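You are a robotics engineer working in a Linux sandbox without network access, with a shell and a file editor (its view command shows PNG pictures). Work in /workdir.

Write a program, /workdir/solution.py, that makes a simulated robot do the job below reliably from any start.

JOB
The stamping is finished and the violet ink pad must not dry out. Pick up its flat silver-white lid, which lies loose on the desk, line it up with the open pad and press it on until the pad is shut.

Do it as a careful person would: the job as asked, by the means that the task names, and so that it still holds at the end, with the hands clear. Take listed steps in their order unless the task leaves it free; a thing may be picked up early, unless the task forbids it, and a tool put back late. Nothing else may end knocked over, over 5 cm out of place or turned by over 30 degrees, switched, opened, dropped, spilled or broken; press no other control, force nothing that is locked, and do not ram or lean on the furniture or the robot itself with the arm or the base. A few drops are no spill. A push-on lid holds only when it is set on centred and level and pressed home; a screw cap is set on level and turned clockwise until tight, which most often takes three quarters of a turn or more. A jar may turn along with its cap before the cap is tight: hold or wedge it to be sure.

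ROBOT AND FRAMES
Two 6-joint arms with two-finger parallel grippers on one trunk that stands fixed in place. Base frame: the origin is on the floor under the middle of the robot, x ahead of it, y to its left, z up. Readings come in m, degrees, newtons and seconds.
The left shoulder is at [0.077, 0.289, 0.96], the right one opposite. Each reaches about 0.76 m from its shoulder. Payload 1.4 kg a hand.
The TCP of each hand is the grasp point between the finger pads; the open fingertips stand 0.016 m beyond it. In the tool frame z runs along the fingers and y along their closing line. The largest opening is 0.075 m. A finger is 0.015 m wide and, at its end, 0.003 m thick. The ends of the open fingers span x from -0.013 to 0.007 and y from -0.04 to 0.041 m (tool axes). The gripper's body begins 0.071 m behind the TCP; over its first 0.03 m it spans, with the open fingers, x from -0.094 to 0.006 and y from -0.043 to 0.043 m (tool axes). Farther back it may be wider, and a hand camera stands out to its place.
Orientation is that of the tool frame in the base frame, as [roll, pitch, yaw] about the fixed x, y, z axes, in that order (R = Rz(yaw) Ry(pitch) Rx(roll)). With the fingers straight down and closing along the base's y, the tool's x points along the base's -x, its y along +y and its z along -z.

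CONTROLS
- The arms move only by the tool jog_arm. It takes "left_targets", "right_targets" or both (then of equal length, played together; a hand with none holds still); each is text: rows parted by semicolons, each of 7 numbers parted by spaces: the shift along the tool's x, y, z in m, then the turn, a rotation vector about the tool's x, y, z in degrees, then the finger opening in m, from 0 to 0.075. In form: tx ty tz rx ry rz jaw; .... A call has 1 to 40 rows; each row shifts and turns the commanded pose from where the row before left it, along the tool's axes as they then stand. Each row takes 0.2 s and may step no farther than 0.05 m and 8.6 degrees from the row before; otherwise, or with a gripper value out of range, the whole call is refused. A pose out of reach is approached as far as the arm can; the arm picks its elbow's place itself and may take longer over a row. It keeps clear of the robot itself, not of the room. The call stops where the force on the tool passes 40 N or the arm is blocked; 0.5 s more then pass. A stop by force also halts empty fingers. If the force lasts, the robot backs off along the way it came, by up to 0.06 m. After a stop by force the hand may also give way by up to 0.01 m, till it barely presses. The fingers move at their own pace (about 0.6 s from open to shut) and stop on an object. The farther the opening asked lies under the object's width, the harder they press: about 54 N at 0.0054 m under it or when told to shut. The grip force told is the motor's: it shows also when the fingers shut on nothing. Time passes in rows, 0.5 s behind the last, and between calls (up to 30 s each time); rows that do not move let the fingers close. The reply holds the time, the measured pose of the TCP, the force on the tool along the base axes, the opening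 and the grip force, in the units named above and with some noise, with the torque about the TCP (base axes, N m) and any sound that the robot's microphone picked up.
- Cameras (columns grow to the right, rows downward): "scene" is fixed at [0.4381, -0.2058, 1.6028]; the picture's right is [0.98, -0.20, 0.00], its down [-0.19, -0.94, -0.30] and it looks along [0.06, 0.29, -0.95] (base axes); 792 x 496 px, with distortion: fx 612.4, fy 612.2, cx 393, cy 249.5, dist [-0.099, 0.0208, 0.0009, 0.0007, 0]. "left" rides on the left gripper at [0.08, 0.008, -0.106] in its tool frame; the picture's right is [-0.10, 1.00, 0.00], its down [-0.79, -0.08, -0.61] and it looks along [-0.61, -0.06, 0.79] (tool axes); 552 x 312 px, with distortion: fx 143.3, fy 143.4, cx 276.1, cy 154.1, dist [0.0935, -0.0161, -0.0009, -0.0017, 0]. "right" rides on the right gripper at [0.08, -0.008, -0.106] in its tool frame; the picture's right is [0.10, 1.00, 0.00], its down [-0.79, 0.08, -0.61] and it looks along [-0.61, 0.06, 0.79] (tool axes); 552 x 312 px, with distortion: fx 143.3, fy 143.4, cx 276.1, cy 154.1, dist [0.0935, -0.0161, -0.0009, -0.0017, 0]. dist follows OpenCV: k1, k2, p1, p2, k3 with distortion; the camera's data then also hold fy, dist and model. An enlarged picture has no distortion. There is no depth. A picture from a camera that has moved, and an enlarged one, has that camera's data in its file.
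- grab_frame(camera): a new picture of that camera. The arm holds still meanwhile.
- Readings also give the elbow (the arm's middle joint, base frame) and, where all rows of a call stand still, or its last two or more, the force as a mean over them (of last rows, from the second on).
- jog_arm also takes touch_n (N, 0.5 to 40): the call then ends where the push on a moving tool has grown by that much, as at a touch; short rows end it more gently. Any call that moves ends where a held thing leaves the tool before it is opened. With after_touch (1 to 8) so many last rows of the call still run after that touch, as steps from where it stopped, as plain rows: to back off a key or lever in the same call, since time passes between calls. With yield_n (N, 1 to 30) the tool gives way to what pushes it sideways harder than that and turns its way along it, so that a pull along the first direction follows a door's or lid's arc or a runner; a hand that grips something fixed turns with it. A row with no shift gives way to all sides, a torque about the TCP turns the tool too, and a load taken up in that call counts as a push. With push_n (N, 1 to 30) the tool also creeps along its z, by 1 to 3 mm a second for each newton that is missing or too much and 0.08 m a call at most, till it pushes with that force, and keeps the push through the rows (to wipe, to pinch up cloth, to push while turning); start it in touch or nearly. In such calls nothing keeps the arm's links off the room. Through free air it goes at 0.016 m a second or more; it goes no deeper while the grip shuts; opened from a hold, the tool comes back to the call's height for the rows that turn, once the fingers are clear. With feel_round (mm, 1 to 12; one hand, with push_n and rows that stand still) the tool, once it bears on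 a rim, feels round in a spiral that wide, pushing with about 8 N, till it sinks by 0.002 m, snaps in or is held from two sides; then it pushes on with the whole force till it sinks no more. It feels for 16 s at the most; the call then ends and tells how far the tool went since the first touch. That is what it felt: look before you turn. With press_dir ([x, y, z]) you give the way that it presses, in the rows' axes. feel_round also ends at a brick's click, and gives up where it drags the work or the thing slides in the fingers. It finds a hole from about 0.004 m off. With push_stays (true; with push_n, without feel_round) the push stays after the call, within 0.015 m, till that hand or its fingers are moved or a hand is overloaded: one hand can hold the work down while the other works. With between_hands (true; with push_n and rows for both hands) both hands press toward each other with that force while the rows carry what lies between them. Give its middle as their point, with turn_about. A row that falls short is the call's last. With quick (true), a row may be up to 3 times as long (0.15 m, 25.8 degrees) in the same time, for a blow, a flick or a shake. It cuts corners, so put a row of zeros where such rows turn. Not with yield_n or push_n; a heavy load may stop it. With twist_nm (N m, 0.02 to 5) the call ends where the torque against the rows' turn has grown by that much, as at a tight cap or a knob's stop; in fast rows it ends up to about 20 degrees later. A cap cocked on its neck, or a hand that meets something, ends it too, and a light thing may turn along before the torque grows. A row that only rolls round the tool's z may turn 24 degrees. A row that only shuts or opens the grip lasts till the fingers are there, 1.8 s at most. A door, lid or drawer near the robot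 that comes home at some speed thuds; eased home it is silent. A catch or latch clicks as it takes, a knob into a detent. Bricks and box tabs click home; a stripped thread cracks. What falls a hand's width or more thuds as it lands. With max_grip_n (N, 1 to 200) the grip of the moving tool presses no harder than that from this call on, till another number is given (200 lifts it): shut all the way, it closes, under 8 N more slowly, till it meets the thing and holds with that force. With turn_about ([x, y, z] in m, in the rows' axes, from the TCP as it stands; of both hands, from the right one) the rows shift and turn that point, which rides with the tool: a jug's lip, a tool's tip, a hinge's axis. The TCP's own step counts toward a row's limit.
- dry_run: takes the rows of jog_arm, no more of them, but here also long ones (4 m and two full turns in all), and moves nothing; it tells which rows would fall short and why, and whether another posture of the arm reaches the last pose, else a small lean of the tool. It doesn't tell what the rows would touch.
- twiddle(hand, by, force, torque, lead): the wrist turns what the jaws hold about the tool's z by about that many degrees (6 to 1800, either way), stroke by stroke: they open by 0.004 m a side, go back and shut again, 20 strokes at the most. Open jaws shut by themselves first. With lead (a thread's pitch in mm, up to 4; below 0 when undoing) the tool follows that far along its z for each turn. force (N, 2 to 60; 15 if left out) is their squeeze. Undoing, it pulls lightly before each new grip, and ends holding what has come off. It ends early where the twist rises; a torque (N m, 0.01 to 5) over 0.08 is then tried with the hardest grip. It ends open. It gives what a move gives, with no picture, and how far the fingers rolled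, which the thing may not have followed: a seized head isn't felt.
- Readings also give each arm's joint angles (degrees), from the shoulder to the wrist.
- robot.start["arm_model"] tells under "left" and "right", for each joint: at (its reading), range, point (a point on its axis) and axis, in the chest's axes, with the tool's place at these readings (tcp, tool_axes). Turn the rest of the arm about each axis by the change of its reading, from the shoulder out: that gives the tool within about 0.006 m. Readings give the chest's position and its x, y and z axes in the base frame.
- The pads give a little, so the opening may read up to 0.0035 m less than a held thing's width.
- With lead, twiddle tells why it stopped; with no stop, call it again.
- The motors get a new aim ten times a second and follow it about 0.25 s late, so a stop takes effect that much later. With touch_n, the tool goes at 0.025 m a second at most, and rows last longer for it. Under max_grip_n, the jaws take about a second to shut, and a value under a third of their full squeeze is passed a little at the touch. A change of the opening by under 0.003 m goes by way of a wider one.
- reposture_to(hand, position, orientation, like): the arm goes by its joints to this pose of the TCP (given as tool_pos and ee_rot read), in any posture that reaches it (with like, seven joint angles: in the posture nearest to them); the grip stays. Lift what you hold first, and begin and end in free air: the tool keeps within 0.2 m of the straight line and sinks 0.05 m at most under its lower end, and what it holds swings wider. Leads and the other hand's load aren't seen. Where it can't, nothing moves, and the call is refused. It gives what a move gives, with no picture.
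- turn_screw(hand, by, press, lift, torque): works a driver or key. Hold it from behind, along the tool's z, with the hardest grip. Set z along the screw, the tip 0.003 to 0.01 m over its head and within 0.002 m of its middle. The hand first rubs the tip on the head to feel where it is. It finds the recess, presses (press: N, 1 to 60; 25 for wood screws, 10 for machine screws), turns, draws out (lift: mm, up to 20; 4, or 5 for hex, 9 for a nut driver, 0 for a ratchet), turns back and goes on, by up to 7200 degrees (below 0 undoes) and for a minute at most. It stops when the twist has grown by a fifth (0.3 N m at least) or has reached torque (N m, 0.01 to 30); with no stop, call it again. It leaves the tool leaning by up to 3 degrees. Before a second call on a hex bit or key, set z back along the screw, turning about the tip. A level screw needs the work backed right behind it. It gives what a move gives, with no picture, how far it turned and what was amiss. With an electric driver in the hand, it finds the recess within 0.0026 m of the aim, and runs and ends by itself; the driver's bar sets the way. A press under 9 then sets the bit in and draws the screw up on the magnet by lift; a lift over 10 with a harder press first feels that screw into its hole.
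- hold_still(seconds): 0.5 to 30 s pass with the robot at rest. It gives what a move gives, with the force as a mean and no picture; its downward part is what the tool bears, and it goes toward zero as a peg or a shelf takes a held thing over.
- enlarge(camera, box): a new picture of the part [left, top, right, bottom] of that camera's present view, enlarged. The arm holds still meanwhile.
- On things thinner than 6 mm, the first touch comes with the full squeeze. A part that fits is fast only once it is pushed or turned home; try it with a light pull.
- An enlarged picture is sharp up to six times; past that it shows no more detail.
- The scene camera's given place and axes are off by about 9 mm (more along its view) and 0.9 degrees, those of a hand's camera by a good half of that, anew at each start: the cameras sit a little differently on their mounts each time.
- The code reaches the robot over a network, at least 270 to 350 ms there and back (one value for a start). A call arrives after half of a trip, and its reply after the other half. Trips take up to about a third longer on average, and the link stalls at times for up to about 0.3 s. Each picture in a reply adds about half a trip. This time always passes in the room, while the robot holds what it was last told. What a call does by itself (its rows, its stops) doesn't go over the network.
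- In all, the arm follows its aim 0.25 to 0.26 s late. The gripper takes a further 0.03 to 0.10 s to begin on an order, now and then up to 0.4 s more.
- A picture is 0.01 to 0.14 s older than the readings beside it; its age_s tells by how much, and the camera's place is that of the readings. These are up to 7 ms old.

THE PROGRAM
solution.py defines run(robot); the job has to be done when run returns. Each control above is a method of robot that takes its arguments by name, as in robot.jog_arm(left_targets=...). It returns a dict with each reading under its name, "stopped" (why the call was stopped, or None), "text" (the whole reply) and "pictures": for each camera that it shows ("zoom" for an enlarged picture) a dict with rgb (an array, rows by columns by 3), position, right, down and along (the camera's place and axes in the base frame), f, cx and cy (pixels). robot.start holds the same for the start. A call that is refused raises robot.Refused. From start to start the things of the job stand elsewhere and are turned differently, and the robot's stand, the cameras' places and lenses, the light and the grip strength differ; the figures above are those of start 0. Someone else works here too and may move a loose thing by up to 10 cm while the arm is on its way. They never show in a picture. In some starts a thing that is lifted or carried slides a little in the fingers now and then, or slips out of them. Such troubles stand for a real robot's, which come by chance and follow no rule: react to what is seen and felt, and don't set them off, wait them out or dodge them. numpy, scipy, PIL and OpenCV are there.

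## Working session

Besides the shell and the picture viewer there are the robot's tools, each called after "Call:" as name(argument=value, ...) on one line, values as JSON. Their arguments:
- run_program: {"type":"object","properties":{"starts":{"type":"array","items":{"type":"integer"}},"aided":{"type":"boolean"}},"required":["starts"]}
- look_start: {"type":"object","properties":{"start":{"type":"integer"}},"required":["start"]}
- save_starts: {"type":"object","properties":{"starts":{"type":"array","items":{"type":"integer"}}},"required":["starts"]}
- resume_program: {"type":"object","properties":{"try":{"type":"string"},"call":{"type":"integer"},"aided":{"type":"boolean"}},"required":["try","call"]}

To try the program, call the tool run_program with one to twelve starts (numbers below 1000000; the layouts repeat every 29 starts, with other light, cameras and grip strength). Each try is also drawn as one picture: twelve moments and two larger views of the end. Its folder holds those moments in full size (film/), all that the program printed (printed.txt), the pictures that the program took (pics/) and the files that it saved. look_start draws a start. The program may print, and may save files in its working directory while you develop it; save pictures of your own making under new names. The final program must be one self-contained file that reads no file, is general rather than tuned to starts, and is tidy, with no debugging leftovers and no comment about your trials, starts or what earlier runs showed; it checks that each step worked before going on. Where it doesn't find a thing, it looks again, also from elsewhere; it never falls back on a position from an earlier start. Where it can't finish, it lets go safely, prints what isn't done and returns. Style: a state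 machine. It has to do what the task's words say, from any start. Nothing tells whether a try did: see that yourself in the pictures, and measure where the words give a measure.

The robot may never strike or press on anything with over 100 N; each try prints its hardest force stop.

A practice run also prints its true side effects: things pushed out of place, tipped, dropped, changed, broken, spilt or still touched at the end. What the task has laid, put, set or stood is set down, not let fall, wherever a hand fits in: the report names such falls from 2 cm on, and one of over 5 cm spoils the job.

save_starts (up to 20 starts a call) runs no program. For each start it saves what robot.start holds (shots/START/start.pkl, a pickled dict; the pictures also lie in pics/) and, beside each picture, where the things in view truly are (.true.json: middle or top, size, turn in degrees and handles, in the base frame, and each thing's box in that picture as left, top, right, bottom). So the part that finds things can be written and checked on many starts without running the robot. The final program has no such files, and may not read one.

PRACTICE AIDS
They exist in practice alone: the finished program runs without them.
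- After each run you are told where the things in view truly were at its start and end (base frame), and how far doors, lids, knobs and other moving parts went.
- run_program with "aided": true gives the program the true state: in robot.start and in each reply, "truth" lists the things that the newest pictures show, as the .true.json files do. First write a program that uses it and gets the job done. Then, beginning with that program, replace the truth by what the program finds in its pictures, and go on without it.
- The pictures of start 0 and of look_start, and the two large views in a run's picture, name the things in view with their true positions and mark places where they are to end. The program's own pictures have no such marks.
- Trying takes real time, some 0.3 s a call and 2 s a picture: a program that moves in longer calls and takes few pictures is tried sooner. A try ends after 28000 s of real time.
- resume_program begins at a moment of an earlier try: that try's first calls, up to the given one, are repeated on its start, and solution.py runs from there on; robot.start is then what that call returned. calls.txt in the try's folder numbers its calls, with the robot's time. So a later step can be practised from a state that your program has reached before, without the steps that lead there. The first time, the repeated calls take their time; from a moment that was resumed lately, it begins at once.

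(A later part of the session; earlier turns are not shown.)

```bash
cd /workdir && cat src/e_arm.py
```

```text
# ---------------------------------------------------------------- arm

WIDE = 0.075
DOWN = np.array([0, 0, -1.0])
TIP = shift(7 * MM, 0, 16 * MM)
ROW_UNITS = np.array([MM, MM, MM, DEG, DEG, DEG])
SLACK = np.array([1.2, 0, 0, 0, 1.5, 1.2]) * DEG     # more than that of the joints which a descent leaves at rest
PLAY = 4 * MM       # about how far friction lets the hand stand above or below its aim
STIFFNESS = np.array([80, 80, 80, 10, 10, 10])    # of the joints, in N m per radian
STRAIGHT_ELBOW, EASY_ELBOW = 25 * DEG, 42 * DEG


def leaning(tilt, along=0.0, height=0.0):
    """The tool's pose with its fingers leaning toward x and their lowest corner at this place."""
    return pose(turn([0, np.pi - tilt, 0]), (along, 0, height)) @ inverse(TIP)


def rocked(tool, angle):
    """The tool's pose, turned about the fingertips so that it leans less by this angle."""
    return tool @ TIP @ pose(turn([0, angle, 0])) @ inverse(TIP)


class Upset(Exception):
    """A move was stopped, or a part is no longer where the hand had it."""


class Arm:
    """An arm with its hand and camera. It keeps track of the aim, which the soft joints trail."""

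    def __init__(self, robot, side):
        self.robot, self.side = robot, side
        self.linkage, self.camera = Linkage(robot.start, side), Camera(robot, side)
        self.snapped = self.calibrated = False
        self._read(robot.start)
        self.aim, self.opening = self.tool, WIDE
        self.trail, self.sense = np.zeros(6), -np.ones(6)
        self.mount = inverse(self.tool) @ self.camera.lens.pose

    def _read(self, reply):
        rotation = Rotation.from_euler("xyz", reply[self.side + "_ee_rot"], degrees=True)
        self.tool = pose(rotation.as_matrix(), reply[self.side + "_tool_pos"])
        self.gap, self.squeeze = reply[self.side + "_finger_gap"], reply[self.side + "_grip_force"]
        self.force = np.array(reply[self.side + "_force"])
        self.snapped |= "snap" in str(reply.get("heard"))

    def angles(self, tool):
        return self.linkage.angles_for(tool)[0]

    def room(self, tool):
        return self.linkage.angles_for(tool)[1]

    def inward(self, place):
        """The level direction from a place to the shoulder."""
        return unit((self.linkage.points[0] - place[:3, 3]) * [1, 1, 0])

    def drawn_in(self, tool, elbow=STRAIGHT_ELBOW, most=0.2):
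        """The pose, drawn toward the shoulder until the elbow is bent this much: a straight arm steers badly."""
        for _ in range(int(most / (0.5 * MM))):
            if self.angles(tool)[2] >= elbow:
                break
            tool = shift(*self.inward(tool) * 0.5 * MM) @ tool
        return tool

    def above(self, tool, height):
        return self.drawn_in(shift(z=height) @ tool, EASY_ELBOW, height / 2)

    def follow(self, aims, **options):
        """Lead the aim through these poses, a row each. What a row loses by rounding goes into the next."""
        for first in range(0, len(aims), 40):
            aim, rows = self.aim, []
            for target in aims[first:first + 40]:
                row = np.round(offset(aim, self.drawn_in(target)) / ROW_UNITS, 1)
                aim = aim @ step(row * ROW_UNITS)
                rows.append(" ".join(f"{value:.4f}" for value in (*row[:3] * MM, *row[3:], self.opening)))
            reply = self.robot.jog_arm(**{self.side + "_targets": ";".join(rows)}, **options)
            self._read(reply)
            self.aim = self.tool if reply["stopped"] else aim
            if reply["stopped"]:
                raise Upset(reply["stopped"])

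    def move(self, *targets, pace=0.025):
        """Go through the targets on straight lines, by at most pace a row."""
        aims = [self.aim]
        for target in targets:
            start, way = aims[-1], offset(aims[-1], target)
            count = int(max(np.linalg.norm(way[:3]) / pace, np.linalg.norm(way[3:]) / (6 * DEG))) + 1
            aims += [start @ step(way * (i + 1) / count) for i in range(count)]
        self.follow(aims[1:])

    def swing(self, target):
        """Go to the target by turning all joints evenly."""
        start, end = self.angles(self.aim), self.angles(target)
        for count in range(1, 200):
            aims = [self.linkage.pose_at(angles) for angles in np.linspace(start, end, count + 1)]
            ways = np.array([offset(a, b) for a, b in zip(aims, aims[1:])])
            if np.linalg.norm(ways[:, :3], axis=1).max() < 0.03 and np.linalg.norm(ways[:, 3:], axis=1).max() < 6 * DEG:
                break
        self.move(*aims[1:], pace=0.04)

    def settle(self, target, slope=DOWN):
        """Come down a slope on the target with the slack of all joints taken up, and learn how far they trail."""
        angles, above = (self.angles(self.drawn_in(shift(*slope * -back) @ target)) for back in (0, 0.024))
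        reverse = (SLACK * self.sense * (angles - above) < -SLACK * 0.15 * DEG)
        self.sense, self.trail = np.where(reverse, -self.sense, self.sense), np.where(reverse, -self.trail, self.trail)
        aside, halfway = above - self.sense * SLACK, (above + angles) / 2
        way = [above, aside, *np.linspace(aside, halfway, 4), *np.linspace(halfway, angles, 5)[1:]]
        self.move(*(self.linkage.pose_at(stage + self.trail) for stage in way))
        self.trail = np.clip(self.trail + 0.6 * (angles - self.angles(self.tool)), -2 * DEG, 2 * DEG)

    def press(self, direction, force, rocking):
        """Push with what the fingers hold, rock it about their tips by these angles, and ease off again.

        Each joint's aim leads by its share of the force, so that the push has no sideways part.
        """
        angles = self.angles(self.aim)
        points, axes, _ = self.linkage.chain(angles)
        lead = np.cross(axes, (self.tool @ TIP)[:3, 3] - points) @ direction * force / STIFFNESS
        ramp = np.linspace(angles, angles + lead, 8)
        full = [self.angles(self.drawn_in(rocked(self.aim, angle))) + lead for angle in rocking]
        self.move(*(self.linkage.pose_at(stage) for stage in (*ramp[1:], *full, *ramp[::-1])))

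    def rise(self, height):
        """Go up by about this much."""
        self.move(self.above(self.aim, self.tool[2, 3] - self.aim[2, 3] + height + 2 * PLAY), pace=0.008)

    def set_fingers(self, opening, **options):
        """Open or shut the fingers after a descent. The aim eases up meanwhile, or the hand would sink on."""
        self.opening = opening
        self.follow([shift(z=PLAY) @ self.aim] * 3, **options)

    def look(self, points=None, border=12):
        """A picture from the hand's camera, without the fingers, enlarged round the points if some are given."""
        picture = self._picture(points, border)
        picture.cover(Fingers(self.gap), self.tool, 5)
        return picture

    def _picture(self, points, border):
        mount = self.mount @ self.camera.correction
        self.camera.lens.pose = self.tool @ mount
        picture = self.camera.look(points, border)
        self.tool = picture.pose @ inverse(mount)
        return picture

    def calibrate(self):
        """Find from the open fingers' outline where the camera truly sits."""
        fingers = Fingers(self.gap)
        picture = self._picture(apply(self.tool, np.concatenate(fingers.outlines)), 20)
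        fit = picture.fit(fingers, self.tool, spread(5 * MM, 5 * MM, 0.5 * DEG, 0.5 * DEG))
        if fit.support > 0.6:
            self.camera.correction, self.calibrated = inverse(fit.pose @ self.mount) @ picture.pose, True
```

```bash
cd /workdir && cat src/g_job.py
```

```text
# ---------------------------------------------------------------- the job

DESK = level((0.52, 0.0, 0.76), 0)      # where to search; the cameras measure the true height
PARKS = {"left": level((0.19, 0.26, 0.98), -10 * DEG), "right": level((0.19, -0.28, 0.98), 5 * DEG)}
LOOKOUTS = {"left": level((0.47, 0.08, 0.87), -20 * DEG), "right": level((0.47, -0.08, 0.89), 20 * DEG)}
# The lid comes down a slope, a little short and with its near end a little low. So its near wall
# passes the pad's end, and its far wall slides on the pad's ledge until it drops over the other end.
SLOPE = np.array([0.5, 0, -1])
PITCH = 1.5 * DEG
LANDING = np.array([-1.8, 0, 5.4]) * MM     # where the near wall is when the far one meets the ledge
SEAT = LANDING + SLOPE * 5 * MM
HOVER = inclined(*LANDING - SLOPE * 10 * MM, PITCH)
PRESSES = [(15, [0]), (20, np.array([0, 2, 4, 4, 2, 0, -1.5, -3, -3, -1.5]) * DEG)]     # newtons, and rocking
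MOST_VISITS = 14


class Job:
    """The state machine. Each state is a method that gives the next one.

    lid and pad are the parts' poses as last seen, with x pointing the way the hand faces them.
    """

    def __init__(self, robot):
        self.robot = robot
        self.arms = [Arm(robot, side) for side in PARKS]
        self.overhead = Camera(robot, "scene")
        self.bias = np.eye(4)           # from what the overhead camera tells to what the hand's camera finds
        self.lid = self.pad = self.home = self.clutter = None
        self.pad_way = None             # where the pad's own x points: its tray is off its middle
        self.chosen = self.errand = None        # the plan, and what it is for: "fetch", "relay" or "shut"
        self.held = None                # the lid's pose in the tool frame, while the hand holds it
        self.aside = 0.0                # how far to one side the lid hovers, against a drift on the way down
        self.fetched = False
        self.visits = Counter()

    def run(self):
        state = self.survey
        while state:
            self.visits[state.__name__] += 1
            if self.visits[state.__name__] > MOST_VISITS:
                state = self.withdraw
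            try:
                state = state()
            except (Upset, self.robot.Refused):
                state = self.recover if state != self.withdraw else None
        print("The pad is shut." if self.arm.snapped else "Not done: the lid could not be pressed home on the pad.")

    # states

    def survey(self):
        """Find both parts from overhead, else with the hands' cameras, and see what else stands about."""
        self.park()
        lid = search(self.overhead.look, LID, DESK, 0.28)
        pad = search(past(self.overhead.look, lid and lid.pose), PAD, DESK, 0.28)
        picture = self.overhead.look()
        for arm in self.arms:
            if lid is None or pad is None:
                self.arm = arm
                arm.swing(LOOKOUTS[arm.side] @ leaning(15 * DEG))
                arm.calibrate()
                lid = lid or search(arm.look, LID, DESK, 0.28)
                pad = pad or search(past(arm.look, lid and lid.pose), PAD, DESK, 0.28)
                self.park()
        if pad:
            self.pad, self.pad_way = self.on_desk(pad.pose), pad.way
        if lid is None or self.pad is None:
            return self.survey
        self.lid = self.on_desk(lid.pose)
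        self.home = self.lid if self.home is None else self.home
        picture.pose = self.bias @ picture.pose
        picture.cover(LID, self.lid, 9)
        picture.cover(PAD, self.pad, 9)
        self.clutter = picture.clutter(self.bias @ DESK, 0.28)
        return self.plan

    def plan(self):
        """Choose the arm and the grip. A far pad has to come closer first, a far lid to go from arm to arm."""
        at_lid, direct, at_pad = (choose_plan(self.arms, *places, self.clutter)
                                  for places in ((self.lid, self.lid), (self.lid, self.pad), (self.pad, self.pad)))
        if at_pad.score < POOR and not self.fetched:
            self.errand, self.chosen = "fetch", choose_fetch(self.arms, self.pad, self.pad_way, self.clutter)
            self.pad = self.chosen.start
        else:
            relay = direct.score < min(POOR, at_pad.score - 0.1)
            self.errand, self.chosen = ("relay", at_lid) if relay else ("shut", direct)
            self.lid, self.pad = self.chosen.start, facing(self.pad, self.chosen.end[:3, 0])
        if self.chosen.score < HOPELESS:
            return self.withdraw
        if self.chosen.arm is not self.arm:
            self.park([self.arm])
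        self.arm = self.chosen.arm
        return self.approach

    def approach(self):
        """Find the part to be gripped with the hand's camera. That tells what the overhead one is off by."""
        arm, plan = self.arm, self.chosen
        part, way = (PAD, self.pad_way) if self.errand == "fetch" else (LID, None)
        arm.swing(arm.above(plan.start @ plan.grip, 0.11))
        arm.move(arm.above(plan.start @ plan.grip, 0.065))
        arm.calibrate()
        fit = search(arm.look, part, plan.start, 0.1, way, support=0.58)
        if fit is None or not arm.calibrated or distance(fit.pose, plan.start) > 0.04:
            self.bias = np.eye(4)
            return self.recover
        error, found = shift(*(fit.pose - plan.start)[:3, 3]), facing(fit.pose, plan.start[:3, 0])
        self.bias, self.clutter = error @ self.bias, apply(error, self.clutter)
        self.lid, self.pad = (found, error @ self.pad) if part is LID else (error @ self.lid, found)
        if plan.score < GOOD and self.visits["approach"] == 1:
            return self.plan
        return self.grasp if part is LID else self.fetch

    def fetch(self):
        """Take the pad by its near end and slide it a little closer, raising the camera on the way."""
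        arm, plan = self.arm, self.chosen
        arm.opening = WIDE
        self.pad = self.straddle(PAD, self.pad)
        arm.set_fingers(0.0, max_grip_n=20)
        if arm.gap > 0.055:
            self.fetched = True
            end = self.pad @ inverse(plan.start) @ plan.end
            arm.move(rocked(end @ inverse(self.pad) @ arm.tool, 6 * DEG), pace=0.004)
            self.pad, self.pad_way = end, (end @ inverse(self.pad))[:3, :3] @ self.pad_way
        arm.set_fingers(WIDE)
        arm.rise(0.04)
        return self.survey

    def grasp(self):
        """Grip the lid by its long sides, see that it sits well in the fingers, and lift it."""
        arm = self.arm
        arm.opening = 0.071
        self.lid = self.straddle(LID, self.lid)
        arm.set_fingers(0.0, max_grip_n=40)
        self.held = inverse(arm.tool) @ self.lid
        self.watch_lid()
        if not self.well_held():
            self.let_go()
            return self.grasp
        arm.rise(0.03)
        self.watch_lid()
        return self.put_back if self.errand == "relay" else self.carry

    def carry(self):
        """Hold the lid over the pad and find the pad under it. If it isn't there, look from the sides."""
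        if not self.well_held() or self.arm.room(self.pad @ inverse(self.held)) < 3 * DEG:
            return self.put_back
        views = choose_views(self.arm, self.pad, inverse(self.held), self.clutter)
        for view in views:
            self.fly(self.pad @ view)
            self.watch_lid()
            pad = search(past(self.arm.look, self.lid), PAD, self.pad, 0.18, self.pad_way)
            if pad:
                moved = distance(pad.pose, self.pad) > 0.03
                self.pad, self.pad_way = facing(pad.pose, self.pad[:3, 0]), pad.way
                if moved:
                    suits = worth(self.arm, self.pad, inverse(self.held), self.clutter) > 0
                    return self.carry if suits else self.put_back
                self.fly(self.pad @ views[0])
                return self.align
        return self.put_back

    def align(self):
        """Measure the pad from close by, then hover low over it until the lid is in line."""
        for _ in range(2):
            pad = self.hover(shift(z=0.027), spread(8 * MM, 8 * MM, 1.2 * DEG, 2 * DEG))
            if pad is None:
                return self.carry
            self.pad = pad
        place = shift(y=self.aside) @ HOVER
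        for _ in range(10):
            pad = self.hover(place, spread(0.8 * MM, 0.8 * MM, 0.3 * DEG, 0.5 * DEG))
            if pad is None or not self.well_held():
                return self.carry
            if (abs(offset(pad @ place, self.lid)) < np.array([2.0, 0.7, 3.0, 0.7, 0.6, 0.7]) * ROW_UNITS).all():
                break
        self.pad = pad
        return self.seat

    def seat(self):
        """Slide the lid into its place and press until it snaps home."""
        arm = self.arm
        x, _, z = (inverse(self.pad @ shift(-END)) @ self.lid @ shift(-END))[:3, 3]
        back = inverse(self.pad @ inclined(x, 0, z, PITCH)) @ arm.aim
        arm.move(*(self.pad @ inclined(*place, PITCH) @ back for place in (LANDING, SEAT)), pace=0.002)
        drift = offset(self.pad, arm.tool @ self.held)[1]
        self.aside = 0.0 if self.aside else np.clip(-0.4 * drift, -1.5 * MM, 1.5 * MM)
        for force, rocking in PRESSES:
            if offset(self.pad, arm.tool @ self.held)[2] < SHUT + 6 * MM:
                arm.press(-self.pad[:3, 2], force, rocking)
            if arm.snapped:
                return self.release
        arm.rise(0.025)
        self.watch_lid()
        return self.carry

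    def release(self):
        """Let go, and see that the lid stays down and level on the pad."""
        self.let_go()
        picture = self.watch_lid(PAD.corners(self.pad))
        picture.cover(LID, self.lid, 2)
        pad = picture.locate(PAD, self.lid @ shift(z=-SHUT), spread(3 * MM, 3 * MM, 2 * DEG, DEG), self.pad_way)
        way = offset(pad.pose, self.lid)
        if pad.support > 0.6 and (way[2] > SHUT + 4 * MM or np.hypot(*way[3:5]) > 4 * DEG):
            self.arm.snapped = False
            return self.survey
        return self.withdraw

    def put_back(self):
        """Lay the lid on the desk again, clear of the pad, to begin afresh."""
        self.lay_down()
        return self.survey

    def recover(self):
        """After something unforeseen: draw back, and begin afresh."""
        if self.arm.snapped:
            return self.withdraw
        if not self.holding():
            self.held = None
            self.arm.set_fingers(WIDE)
        self.arm.rise(0.02)
        return self.put_back if self.holding() else self.survey

    def withdraw(self):
        """Leave the lid on the pad if that is shut, else on the desk, and take the hands away."""
        if self.holding() and self.arm.snapped:
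            self.let_go()
        elif self.holding():
            self.lay_down()
        self.park()

    # steps that the states share

    def on_desk(self, place):
        return self.bias @ level((*place[:2, 3], DESK[2, 3]), heading_of(place))

    def holding(self):
        return self.held is not None and 0.054 < self.arm.gap < 0.064

    def well_held(self):
        """Whether the lid sits in the fingers as planned, near enough to set it on."""
        miss = offset(self.chosen.grip @ TIP, inverse(self.held) @ TIP)
        x, _, z = (inverse(self.held) @ TIP)[:3, 3]
        return 5 * MM < z < 10.3 * MM and -38 * MM < x < 5 * MM and np.linalg.norm(miss[3:]) < 8 * DEG

    def park(self, arms=None):
        for arm in arms or self.arms:
            arm.opening = WIDE
            rise = DESK[2, 3] + 0.13 - arm.aim[2, 3]
            if rise > 0:
                arm.move(arm.above(arm.aim, rise))
            arm.swing(PARKS[arm.side] @ leaning(0))

    def straddle(self, part, place):
        """Come down step by step with a finger on each long side of a part. Gives its pose as last seen."""
        arm, grip = self.arm, self.chosen.grip
        for height in (0.05, 0.025, 0.002, 0, 0, 0, 0):
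            arm.settle(arm.above(place @ grip, height))
            place, _ = self.watch(part, place)
            miss = (inverse(place) @ arm.tool @ TIP - grip @ TIP)[:3, 3]
            if (abs(miss) < np.array([3, 3, 1]) * MM).all():
                break
        return place

    def fly(self, place):
        """Carry the lid to a place: low, so that it could not fall far, unless something stands in the way."""
        arm = self.arm
        end = arm.drawn_in(place @ inverse(self.held), EASY_ELBOW, 0.02)
        start = shift(z=max(end[2, 3] - arm.aim[2, 3], 0)) @ arm.aim
        way = [start @ step(offset(start, end) * share) for share in np.linspace(0, 1, 9)]
        if any(crowding(self.clutter, tool @ self.held, 0.11, 0.08) == 1 for tool in way[1:-1]):
            arm.move(*(shift(z=0.022) @ tool for tool in (start, end)), end, pace=0.015)
        else:
            arm.move(start, end, pace=0.015)

    def hover(self, place, doubt):
        """Hold the lid at a place in the pad's frame and measure both. Gives the pad's pose, if it is still there."""
        self.arm.settle(self.pad @ place @ inverse(self.held), self.pad[:3, :3] @ SLOPE)
        picture = self.watch_lid(PAD.corners(self.pad))
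        picture.cover(LID, self.lid, 2)
        fit = picture.locate(PAD, self.pad, doubt, self.pad_way)
        return fit.pose if fit.support > 0.35 or fit.count < 8 else None

    def lay_down(self):
        grip = inverse(self.held)
        hands = [(self.arm, grip), choose_plan(self.arms, self.pad, self.pad, self.clutter)[:2]]
        place = choose_spot(hands, self.home, self.pad, self.clutter)
        self.fly(shift(z=0.035) @ place)
        self.arm.move(shift(z=-0.008) @ place @ grip, pace=0.004)
        self.let_go()

    def let_go(self):
        """Open the fingers without leaning on anything, and rise."""
        arm = self.arm
        self.lid, self.held = arm.tool @ self.held, None
        arm.set_fingers(WIDE)
        arm.rise(0.04)

    def watch(self, part, guess, others=()):
        """Measure a part anew, in a picture that also shows these other points. Gives its pose and the picture."""
        picture = self.arm.look([*part.corners(guess), *others])
        for doubt in (1, 9):
            fit = picture.locate(part, guess, spread(3 * MM, 3 * MM, 2 * DEG, DEG) * doubt,
                                 self.pad_way if part is PAD else None)
            if fit.support > 0.55:
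                return fit.pose, picture
        raise Upset(f"the {part.name} is not where it was")

    def watch_lid(self, others=()):
        """Measure the lid anew, held or lying. Gives the picture."""
        arm = self.arm
        if self.held is not None:
            if not self.holding():
                raise Upset("the lid is not in the hand")
            self.lid = arm.tool @ self.held
        self.lid, picture = self.watch(LID, self.lid, others)
        self.held = None if self.held is None else inverse(arm.tool) @ self.lid
        return picture


def run(robot):
    Job(robot).run()
```

```bash
cd /workdir && cat src/f_plan.py devlib.py build.py
```

```text
# ---------------------------------------------------------------- planning

Plan = namedtuple("Plan", "arm grip start end score")
GOOD, POOR, HOPELESS = 0.3, -0.1, -0.6      # scores of plans
GRIP_HEIGHT = 8.2 * MM      # lower fingertips would land on the pad's ledge
END = 47.5 * MM     # from the middle of the lid to the inside of its end walls
SHUT = 4.5 * MM     # how far the shut lid's frame lies above the pad's


def inclined(x, y, z, pitch=0.0):
    """The lid's pose in the pad's frame, shifted by this much at its near wall and with its far end raised."""
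    return shift(x - END, y, z) @ pose(turn([0, -pitch, 0])) @ shift(END)


def distance(first, second):
    return np.linalg.norm((first - second)[:2, 3])


def crowding(clutter, place, length, width):
    """From 0 to 1, how surely something else stands on the desk under a rectangle round this place."""
    inside = (abs(apply(inverse(place), clutter)[:, :2]) < [length / 2, width / 2]).all(axis=1)
    return min(inside.sum() / 8, 1)


def camera_risk(arm, place, grip, clutter):
    """What it costs a plan that the hand's camera comes low over clutter."""
    camera = (grip @ arm.mount)[:3, 3]
    risk = 20 * crowding(clutter, place @ pose(position=camera), 0.1, 0.1) * max(0.075 - camera[2], 0)
    return risk if risk < 0.4 else np.inf


def worth(arm, place, grip, clutter):
    """How well a grip suits a place, by the room that the joints have there and a little beyond."""
    beyond = shift(z=0.06) @ shift(*arm.inward(place) * -0.012) @ place
    return min(arm.room(place @ grip), arm.room(beyond @ grip), 28 * DEG) - camera_risk(arm, place, grip, clutter)


def choose_plan(arms, start, end, clutter):
    """The best arm and grip for taking the lid from one place to another, and both as that hand faces them.

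    Leaning fingers reach farther and let the camera see under the lid, but they bring the camera down.
    A grip near the lid's end reaches farther too, but presses unevenly.
    """
    plans = []
    for arm, tilt, along in product(arms, np.arange(15, 43, 3) * DEG, (-5 * MM, -18 * MM, -30 * MM)):
        grip = leaning(tilt, along, GRIP_HEIGHT)
        for first, last in product((start, start @ HALF_TURN), (end, end @ HALF_TURN)):
            score = (min(worth(arm, place, grip, clutter) for place in (first, last)) + 5 * along
                     - 0.4 * abs(tilt - 30 * DEG) - 0.02 * abs(wrap(heading_of(last) - heading_of(first))))
            plans.append(Plan(arm, grip, first, last, score))
    return best(plans)


def choose_fetch(arms, pad, way, clutter):
    """The best arm and grip for sliding the pad a little closer by its near end, and from where to where."""
    plans = []
    for arm, tilt, start in product(arms, np.arange(24, 51) * DEG, (pad, pad @ HALF_TURN)):
        grip = shift(y=np.sign(start[:3, 0] @ way) * PAD.boxes[0].middle[1]) @ leaning(tilt, -41 * MM, 2.5 * MM)
        x, y, _ = apply(inverse(start), arm.linkage.points[0])
        twist = np.clip(np.arctan2(-y, -x), -20 * DEG, 20 * DEG)
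        end = shift(*arm.inward(start) * 0.045) @ start @ level((0, 0, 0), twist)
        risk = max(camera_risk(arm, place, grip, clutter) for place in (start, end))
        plans.append(Plan(arm, grip, start, end, min(arm.room(start @ grip), 14 * DEG) - 0.3 * tilt - risk))
    return best(plans)


def choose_views(arm, pad, grip, clutter):
    """Where to hold the lid, in the pad's frame, so that the camera sees the pad: under it, then beside it."""
    def cost(view):
        return (crowding(clutter, pad @ view, 0.13, 0.11) + 8 * max(15 * DEG - arm.room(pad @ view @ grip), 0)
                - 4 * view[0, 3])

    groups = [[shift(x, 0, 0.042) for x in (0.012, 0)]]
    groups += [[shift(x, y, 0.046) for x in (0, -0.03, -0.06)] for y in (-0.08, 0.08)]
    above, *beside = (min(group, key=cost) for group in groups)
    return [above] + [view for view in sorted(beside, key=cost) if arm.room(pad @ view @ grip) > 0]


def choose_spot(hands, home, pad, clutter):
    """A free place for the lid near its first one. It has to suit each of these arms and grips, the first most."""
    def cost(place):
        worths = np.clip([worth(arm, place, grip, clutter) for arm, grip in hands], -20 * DEG, 20 * DEG)
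        return (distance(place, home) + 0.03 * abs(heading_of(place)) + crowding(clutter, place, 0.14, 0.12)
                - worths[0] - worths.sum())

    front = np.clip(pad[0, 3], home[0, 3] - 0.06, home[0, 3])
    spots = [level((front + x, home[1, 3] + y, pad[2, 3]), heading) for x, y, heading
             in product(np.arange(6) * 0.03, np.arange(-5, 4) * 0.03, np.arange(-60, 61, 20) * DEG)]
    return min((spot for spot in spots if distance(spot, pad) > 0.125), key=cost)


# ======== dev ========
import pickle,time,sys
np.set_printoptions(precision=1,suppress=True,linewidth=200)
def six(T): return np.r_[T[:3,3]*1e3,Rotation.from_matrix(T[:3,:3]).as_euler('xyz',degrees=True)].round(1)
def sixd(v): return np.r_[v[:3]*1e3,np.degrees(v[3:])].round(1)
def fm(v): return '['+' '.join('%.1f'%x for x in v)+']'
def draw(pic,items,s=1.5,txt='',flip=True):
    im=(255*np.clip(pic.rgb[:,:,::-1]/max(150,np.percentile(pic.rgb,99)),0,1)**0.5).astype(np.uint8)
    im[cv2.morphologyEx(pic.free,cv2.MORPH_GRADIENT,np.ones((2,2)))>0]=(0,160,0)
    im=cv2.resize(im,None,fx=s,fy=s,interpolation=cv2.INTER_CUBIC)
    for sh,T,*col in items:
        for u in pic._edges(sh,T)[1]:
            if abs(u).max()<3000: cv2.circle(im,tuple(np.round((u*s+(s-1)/2)*16).astype(int).tolist()),18,col[0] if col else (0,0,255),-1,cv2.LINE_AA,4)
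    if flip: im=im[::-1,::-1].copy()
    cv2.putText(im,txt,(5,50),0,0.8,(0,255,255),2)
    return im
class D: n=0;job=None;state='';truth=None;log=[];out=open('log.txt','w',buffering=1);time=0;states=[];pic=None;items=[]
def say(*a): print(*a,file=D.out)
def tr():
    return ' '.join('%s(%d %d %d y%d t%d)'%(t['name'][:3],*np.round(np.array(t['centre'])*1e3),t['yaw']+90,t['tilt']) for t in (D.truth or []) if 'violet' in t['name'])
_locate=Picture.locate
def _llocate(self,shape,guess,*a,**k):
    f=_locate(self,shape,guess,*a,**k)
    if self.distortion is not None: return f
    if D.pic is not self: D.n+=1;D.pic=self;D.items=[]
    D.items.append((shape,facing(f.pose,f.way),(0,255,255) if shape is PAD else (0,0,255)))
    cv2.imwrite('d%03d.jpg'%D.n,draw(self,D.items,txt='%d %s'%(D.n,D.state)),[1,80])
    j=D.job;x=''
    if (shape is LID or j.errand=='fetch') and j.chosen is not None: x='tip '+fm(six(inverse(f.pose)@j.arm.tool@TIP)[[0,1,2,4]])
    if shape is PAD and j.held is not None: x='WALL '+fm(sixd(offset(f.pose@shift(-END),j.lid@shift(-END))))+' T'+fm(rel()[0])
    say('  ',D.n,shape.name,fm(six(f.pose)),'s%.2f n%d'%(f.support,f.count),x,tr() if j.held is None else '')
    return f
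Picture.locate=_llocate
_cal=Arm.calibrate
def _lcal(self):
    _cal(self);say('   CAL',self.calibrated,fm(six(self.camera.correction)))
Arm.calibrate=_lcal
class Spy:
    def __init__(s,r): s.r=r;s.start=r.start;s.Refused=r.Refused
    def __getattr__(s,k):
        def call(**kw):
            try: o=getattr(s.r,k)(**kw)
            except s.r.Refused as e: say('   REFUSED',k,e);print('REFUSED',e);raise
            if o.get('truth'): D.truth=o['truth']
            D.time=o.get('time',D.time)
            if o.get('heard'): say('   HEARD',k,o['heard']);D.states.append('<%s>'%o['heard'])
            if o.get('stopped'): say('   STOPPED',o['stopped']);D.states.append('<stop:%s>'%o['stopped'][:60])
            return o
        return call
def _wrap(name):
    f=getattr(Job,name)
    def g(self):
        D.state=name;say(name.upper(),'t=%.0f'%D.time);D.states.append(name)
        try: r=f(self)
        except Upset as e: say('   UPSET',e);D.states.append('<%s>'%str(e)[:30]);raise
        if name=='plan':
            c=self.chosen;t='%s %s t%.0f a%.0f h%.0f s%.2f'%(self.errand,c.arm.side,six(c.grip@TIP)[4],six(c.grip@TIP)[0],heading_of(c.end)/DEG,c.score);say('   PLAN',t);D.states.append('(%s)'%t)
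        return r
    g.__name__=name;setattr(Job,name,g)
for _n in 'survey plan fetch approach grasp carry align seat release press inspect put_back recover withdraw'.split():
    if hasattr(Job,_n): _wrap(_n)
def rel():
    T={t['name']:t for t in D.truth or []}
    try: p=T['violet ink pad'];q=T['lid of the violet ink pad']
    except KeyError: return np.full(4,np.nan),np.full(2,np.nan)
    h=np.radians(p['yaw']+90);P=facing(level(p['centre'],h)@shift(y=-0.0023),D.job.pad[:3,0])
    return np.r_[apply(inverse(P),q['centre'])*1e3,q['tilt']],np.array(p['centre'][:2])*1e3
D.row=[]
def note(t):
    j=D.job;r,p=rel()
    D.row.append(t+fm(sixd(offset(j.pad,j.arm.tool@j.held))[[0,1,2,3,4,5] if t=='hov' else [0,1,2,4]])+' T'+fm(r)+' F%.0f p%.0f'%(j.arm.force[2],np.linalg.norm(p-D.p0)))
_press=Arm.press
def _lpress(self,*a):
    note('down');_press(self,*a);note('SNAP' if self.snapped else 'fail')
Arm.press=_lpress
_seat=Job.seat
def seat(self):
    D.p0=rel()[1];D.row=['tip%.1f'%six(inverse(self.held)@TIP)[2]];note('hov')
    try: return _seat(self)
    finally: say('TRIAL',' | '.join(D.row))
Job.seat=seat
_set=Arm.set_fingers
def _lset(self,*a,**k):
    _set(self,*a,**k);say('   FINGERS gap %.1f room %.0f F'%(self.gap*1e3,self.room(self.tool)/DEG),fm(self.force))
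Arm.set_fingers=_lset
def run(robot):
    D.job=Job(Spy(robot))
    try: D.job.run()
    finally: print(' '.join(D.states).replace('carry align seat','CAS').replace('approach grasp','AG').replace('survey plan','SP'),'t=%.0f'%D.time)
import glob,sys
src=''.join(open(f).read() for f in sorted(glob.glob('src/*.py')))
open('core.py','w').write(src)
extra=''.join(open(f).read() for f in sys.argv[1:])
open('solution.py','w').write(src+extra)
```

```bash
cd /workdir && cat src/a_geometry.py src/b_shapes.py src/d_kinematics.py
```

```text
"""Shut the violet ink pad: pick up its lid, line it up by camera, set it on and press it home.

The scene camera finds both parts roughly. All fine work is steered by the working hand's own
camera, which measures fingers, lid and pad against each other, so that the errors of the arm's
readings drop out. Lengths are in m and angles in radians unless a name says otherwise.
"""
from collections import Counter, namedtuple
from copy import copy
from itertools import product

import cv2
import numpy as np
from scipy.spatial.transform import Rotation

MM = 1e-3
DEG = np.pi / 180


# ---------------------------------------------------------------- poses (4 x 4 matrices)

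def pose(rotation=np.eye(3), position=(0, 0, 0)):
    matrix = np.eye(4)
    matrix[:3, :3], matrix[:3, 3] = rotation, position
    return matrix


def turn(vector):
    return Rotation.from_rotvec(vector).as_matrix()


def shift(x=0.0, y=0.0, z=0.0):
    return pose(position=(x, y, z))


def level(position, heading):
    return pose(turn([0, 0, heading]), position)


def inverse(matrix):
    return pose(matrix[:3, :3].T, -matrix[:3, :3].T @ matrix[:3, 3])


def apply(matrix, points):
    return np.asarray(points) @ matrix[:3, :3].T + matrix[:3, 3]


def step(vector):
    """The pose of a shift and a rotation vector, given as six numbers."""
    return pose(turn(vector[3:]), vector[:3])


def offset(first, second):
    """The six numbers that lead from one pose to another, in the axes of the first."""
    between = inverse(first) @ second
    return np.r_[between[:3, 3], Rotation.from_matrix(between[:3, :3]).as_rotvec()]


def heading_of(matrix):
    return np.arctan2(matrix[1, 0], matrix[0, 0])


def unit(vectors):
    return vectors / (np.linalg.norm(vectors, axis=-1, keepdims=True) + 1e-12)


def wrap(angle):
    return (angle + np.pi) % (2 * np.pi) - np.pi


HALF_TURN = level((0, 0, 0), np.pi)


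def facing(matrix, direction):
    """A part's pose or the same turned by half, whichever has its x along the direction."""
    return matrix if matrix[:3, 0] @ direction >= 0 else matrix @ HALF_TURN


# ---------------------------------------------------------------- shapes
# A part's frame has x along its length and z up, and lies on its underside: for the lid under
# the middle of its plate, for the pad under the middle of its tray, which is off the base's.

Box = namedtuple("Box", "middle half radius")
CORNERS = np.array([(x, y, z) for x in (-1, 1) for y in (-1, 1) for z in (-1, 1)])


def box(length, width, bottom, top, radius=0.0, x=0.0, y=0.0):
    """A box with rounded edges, given in mm."""
    return Box(np.array([x, y, (bottom + top) / 2]) * MM,
               np.array([length, width, top - bottom]) / 2 * MM, radius * MM)


class Part:
    """A rigid thing made of boxes, and the colour by which its top is known. A flat one shows only its outline."""

    def __init__(self, name, boxes, colour, flat=False):
        self.name, self.boxes, self.colour, self.flat = name, boxes, colour, flat

    def hulls(self):
        return [b.middle + CORNERS * b.half for b in self.boxes]

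    def corners(self, place):
        return apply(place, np.concatenate(self.hulls()))

    def edges(self, eye):
        """Points on the edges that show from the eye, the edges' directions and weights."""
        found = [self._edge(b, axis, np.roll([0, first, second], axis), eye)
                 for b in self.boxes for axis in range(3) for first in (-1, 1) for second in (-1, 1)]
        return [np.concatenate(column) for column in zip(*found)]

    def _edge(self, own, axis, side, eye):
        along = np.eye(3)[axis]
        reach = own.half[axis] - own.radius - 0.8 * MM
        count = int(np.clip(reach / MM, 0, 24)) if axis < 2 else int(max(reach, 0) / (0.6 * MM))
        points = own.middle + side * (own.half - own.radius) + np.outer(np.linspace(-reach, reach, count), along)
        faces = ((eye - points) * side > 0).sum(axis=1)
        grazing = np.cross(along, eye - points)
        grazing *= np.sign(grazing @ side)[:, None]
        points = points + own.radius * unit(np.where((faces == 2)[:, None], side, grazing))
        shown = faces == 1 if axis == 2 or self.flat else faces > 0
        for other in self.boxes:
            if other is not own:
                half = other.half - 0.3 * other.radius + 0.02 * MM
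                hits = (other.middle + np.array([-half, half]) - points[:, None]) / (eye - points)[:, None]
                enter, leave = hits.min(axis=1).max(axis=1), hits.max(axis=1).min(axis=1)
                shown &= (enter > leave) | (leave < 0) & (not self.flat)
        weights = np.where((faces == 2) & (own.radius > 0), 0.4, 1.0)
        return points[shown], np.tile(along, (shown.sum(), 1)), weights[shown]


def paleness(rgb):
    return np.log(rgb[..., 1:].min(axis=-1) + 12) - 0.7 * np.log(rgb[..., 0] + 12)


def violetness(rgb):
    return np.log((rgb[..., 2] + 12) / (rgb[..., 1] + 12))


TOP = 12 * MM
LID = Part("lid", [box(95.1, 60.0, 11.8, 12.0), box(94.4, 59.4, 4.5, 11.8),
                   box(2.0, 54.0, 0.2, 11.6, x=48.5, y=1.0), box(2.0, 54.0, 0.2, 11.6, x=-48.5, y=1.0)], paleness)
PAD = Part("pad", [box(95.0, 64.0, 0.0, 7.6, 2.1, y=2.0), box(84.8, 53.4, 6.6, 10.6, 0.8, y=-0.45),
                   box(82.3, 50.0, 9.6, 12.3, 0.6, y=-0.45)], violetness)
PAD_OUTLINE = Part("outline", PAD.boxes, violetness, flat=True)


class Fingers:
    """Both fingers at an opening, in the tool frame, by the outline that the hand camera sees."""

    OUTLINE = np.array([(-28.7, 0, -15), (-4.4, 0, 16), (7, 0, 16), (7, 2.6, 16), (7, 7.45, -10), (7, 13.9, -25)]) * MM

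    def __init__(self, opening):
        self.outlines = [(self.OUTLINE + [0, opening / 2, 0]) * [1, side, 1] for side in (-1, 1)]

    def hulls(self):
        return [hull for a, b, c, d, e, f in self.outlines
                for hull in (np.array([a, b, c, d, e]), np.array([a, e, e + 3.5 * (f - e), b + 2.5 * (a - b)]))]

    def edges(self, eye):
        points, directions = [], []
        for outline in self.outlines:
            for first, second in zip(outline[:4], outline[1:5]):
                count = int(np.clip(np.linalg.norm(second - first) / (0.6 * MM), 5, 20))
                points.append(first + np.outer(np.linspace(0.12, 0.88, count), second - first))
                directions.append(np.tile(unit(second - first), (count, 1)))
        points = np.concatenate(points)
        return points, np.concatenate(directions), np.ones(len(points))


# ---------------------------------------------------------------- kinematics

JOINTS = [0, 1, 3, 4, 5, 6]


def rotation_about(point, axis, angle):
    rotation = turn(axis * angle)
    return pose(rotation, point - rotation @ point)


class Linkage:
    """One arm's joints: a turntable, three parallel hinges, and a wrist whose last two axes cross."""

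    def __init__(self, start, side):
        model = start["arm_model"][side]
        chest = pose(np.transpose(start["chest axes"]), start["chest position"])
        self.limits = np.radians(model["range"])[JOINTS]
        self.zero = np.radians(model["at"])[JOINTS]
        self.points = apply(chest, np.array(model["point"])[JOINTS])
        self.axes = unit(np.array(model["axis"])[JOINTS] @ chest[:3, :3].T)
        tool = chest @ pose(np.transpose(model["tool_axes"]), model["tcp"])
        self.tool = pose(Rotation.from_matrix(tool[:3, :3]).as_matrix(), tool[:3, 3])
        square = np.radians([0, 0, 90, 0, 90, 0])
        self.points, self.axes, self.tool = self.chain(square)
        self.zero = square
        self.wrist = self.points[5] + self.axes[5] * ((self.points[4] - self.points[5]) @ self.axes[5])

    def chain(self, angles):
        """The joints' points and axes and the tool's pose at these angles."""
        moved, points, axes = np.eye(4), [], []
        for point, axis, change in zip(self.points, self.axes, angles - self.zero):
            points.append(apply(moved, point))
            axes.append(moved[:3, :3] @ axis)
            moved = moved @ rotation_about(point, axis, change)
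        return np.array(points), np.array(axes), moved @ self.tool

    def pose_at(self, angles):
        return self.chain(angles)[2]

    def angles_for(self, tool):
        """The elbow-up joint angles for a tool pose, and their least room to a limit (below 0: out of reach)."""
        moved = tool @ inverse(self.tool)
        wrist = apply(moved, self.wrist) - self.points[0]
        bearing = np.arctan2(wrist[1], wrist[0])
        pitch, yaw, roll = Rotation.from_matrix(turn([0, 0, -bearing]) @ moved[:3, :3]).as_euler("YZX")
        shoulder, elbow, hinge, cross = (complex(p[2], p[0]) for p in np.r_[self.points[1:4], [self.wrist]] - self.points[0])
        upper, fore = elbow - shoulder, hinge - elbow
        span = complex(wrist[2], np.hypot(wrist[0], wrist[1])) - (cross - hinge) * np.exp(1j * pitch) - shoulder
        cosine = (abs(span) ** 2 - abs(upper) ** 2 - abs(fore) ** 2) / (2 * abs(upper) * abs(fore))
        bend = np.arccos(np.clip(cosine, -1, 1))
        second = bend - np.angle(fore / upper)
        first = np.angle(span / (upper + fore * np.exp(1j * second)))
        signs = np.sign(self.axes[range(6), [2, 1, 1, 1, 2, 0]])
        angles = self.zero + signs * np.array([bearing, first, second, wrap(pitch - first - second), yaw, roll])
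        straightness = bend if cosine < 1 else 1 - cosine
        return angles, min((angles - self.limits[:, 0]).min(), (self.limits[:, 1] - angles).min(), straightness - 12 * DEG)
```

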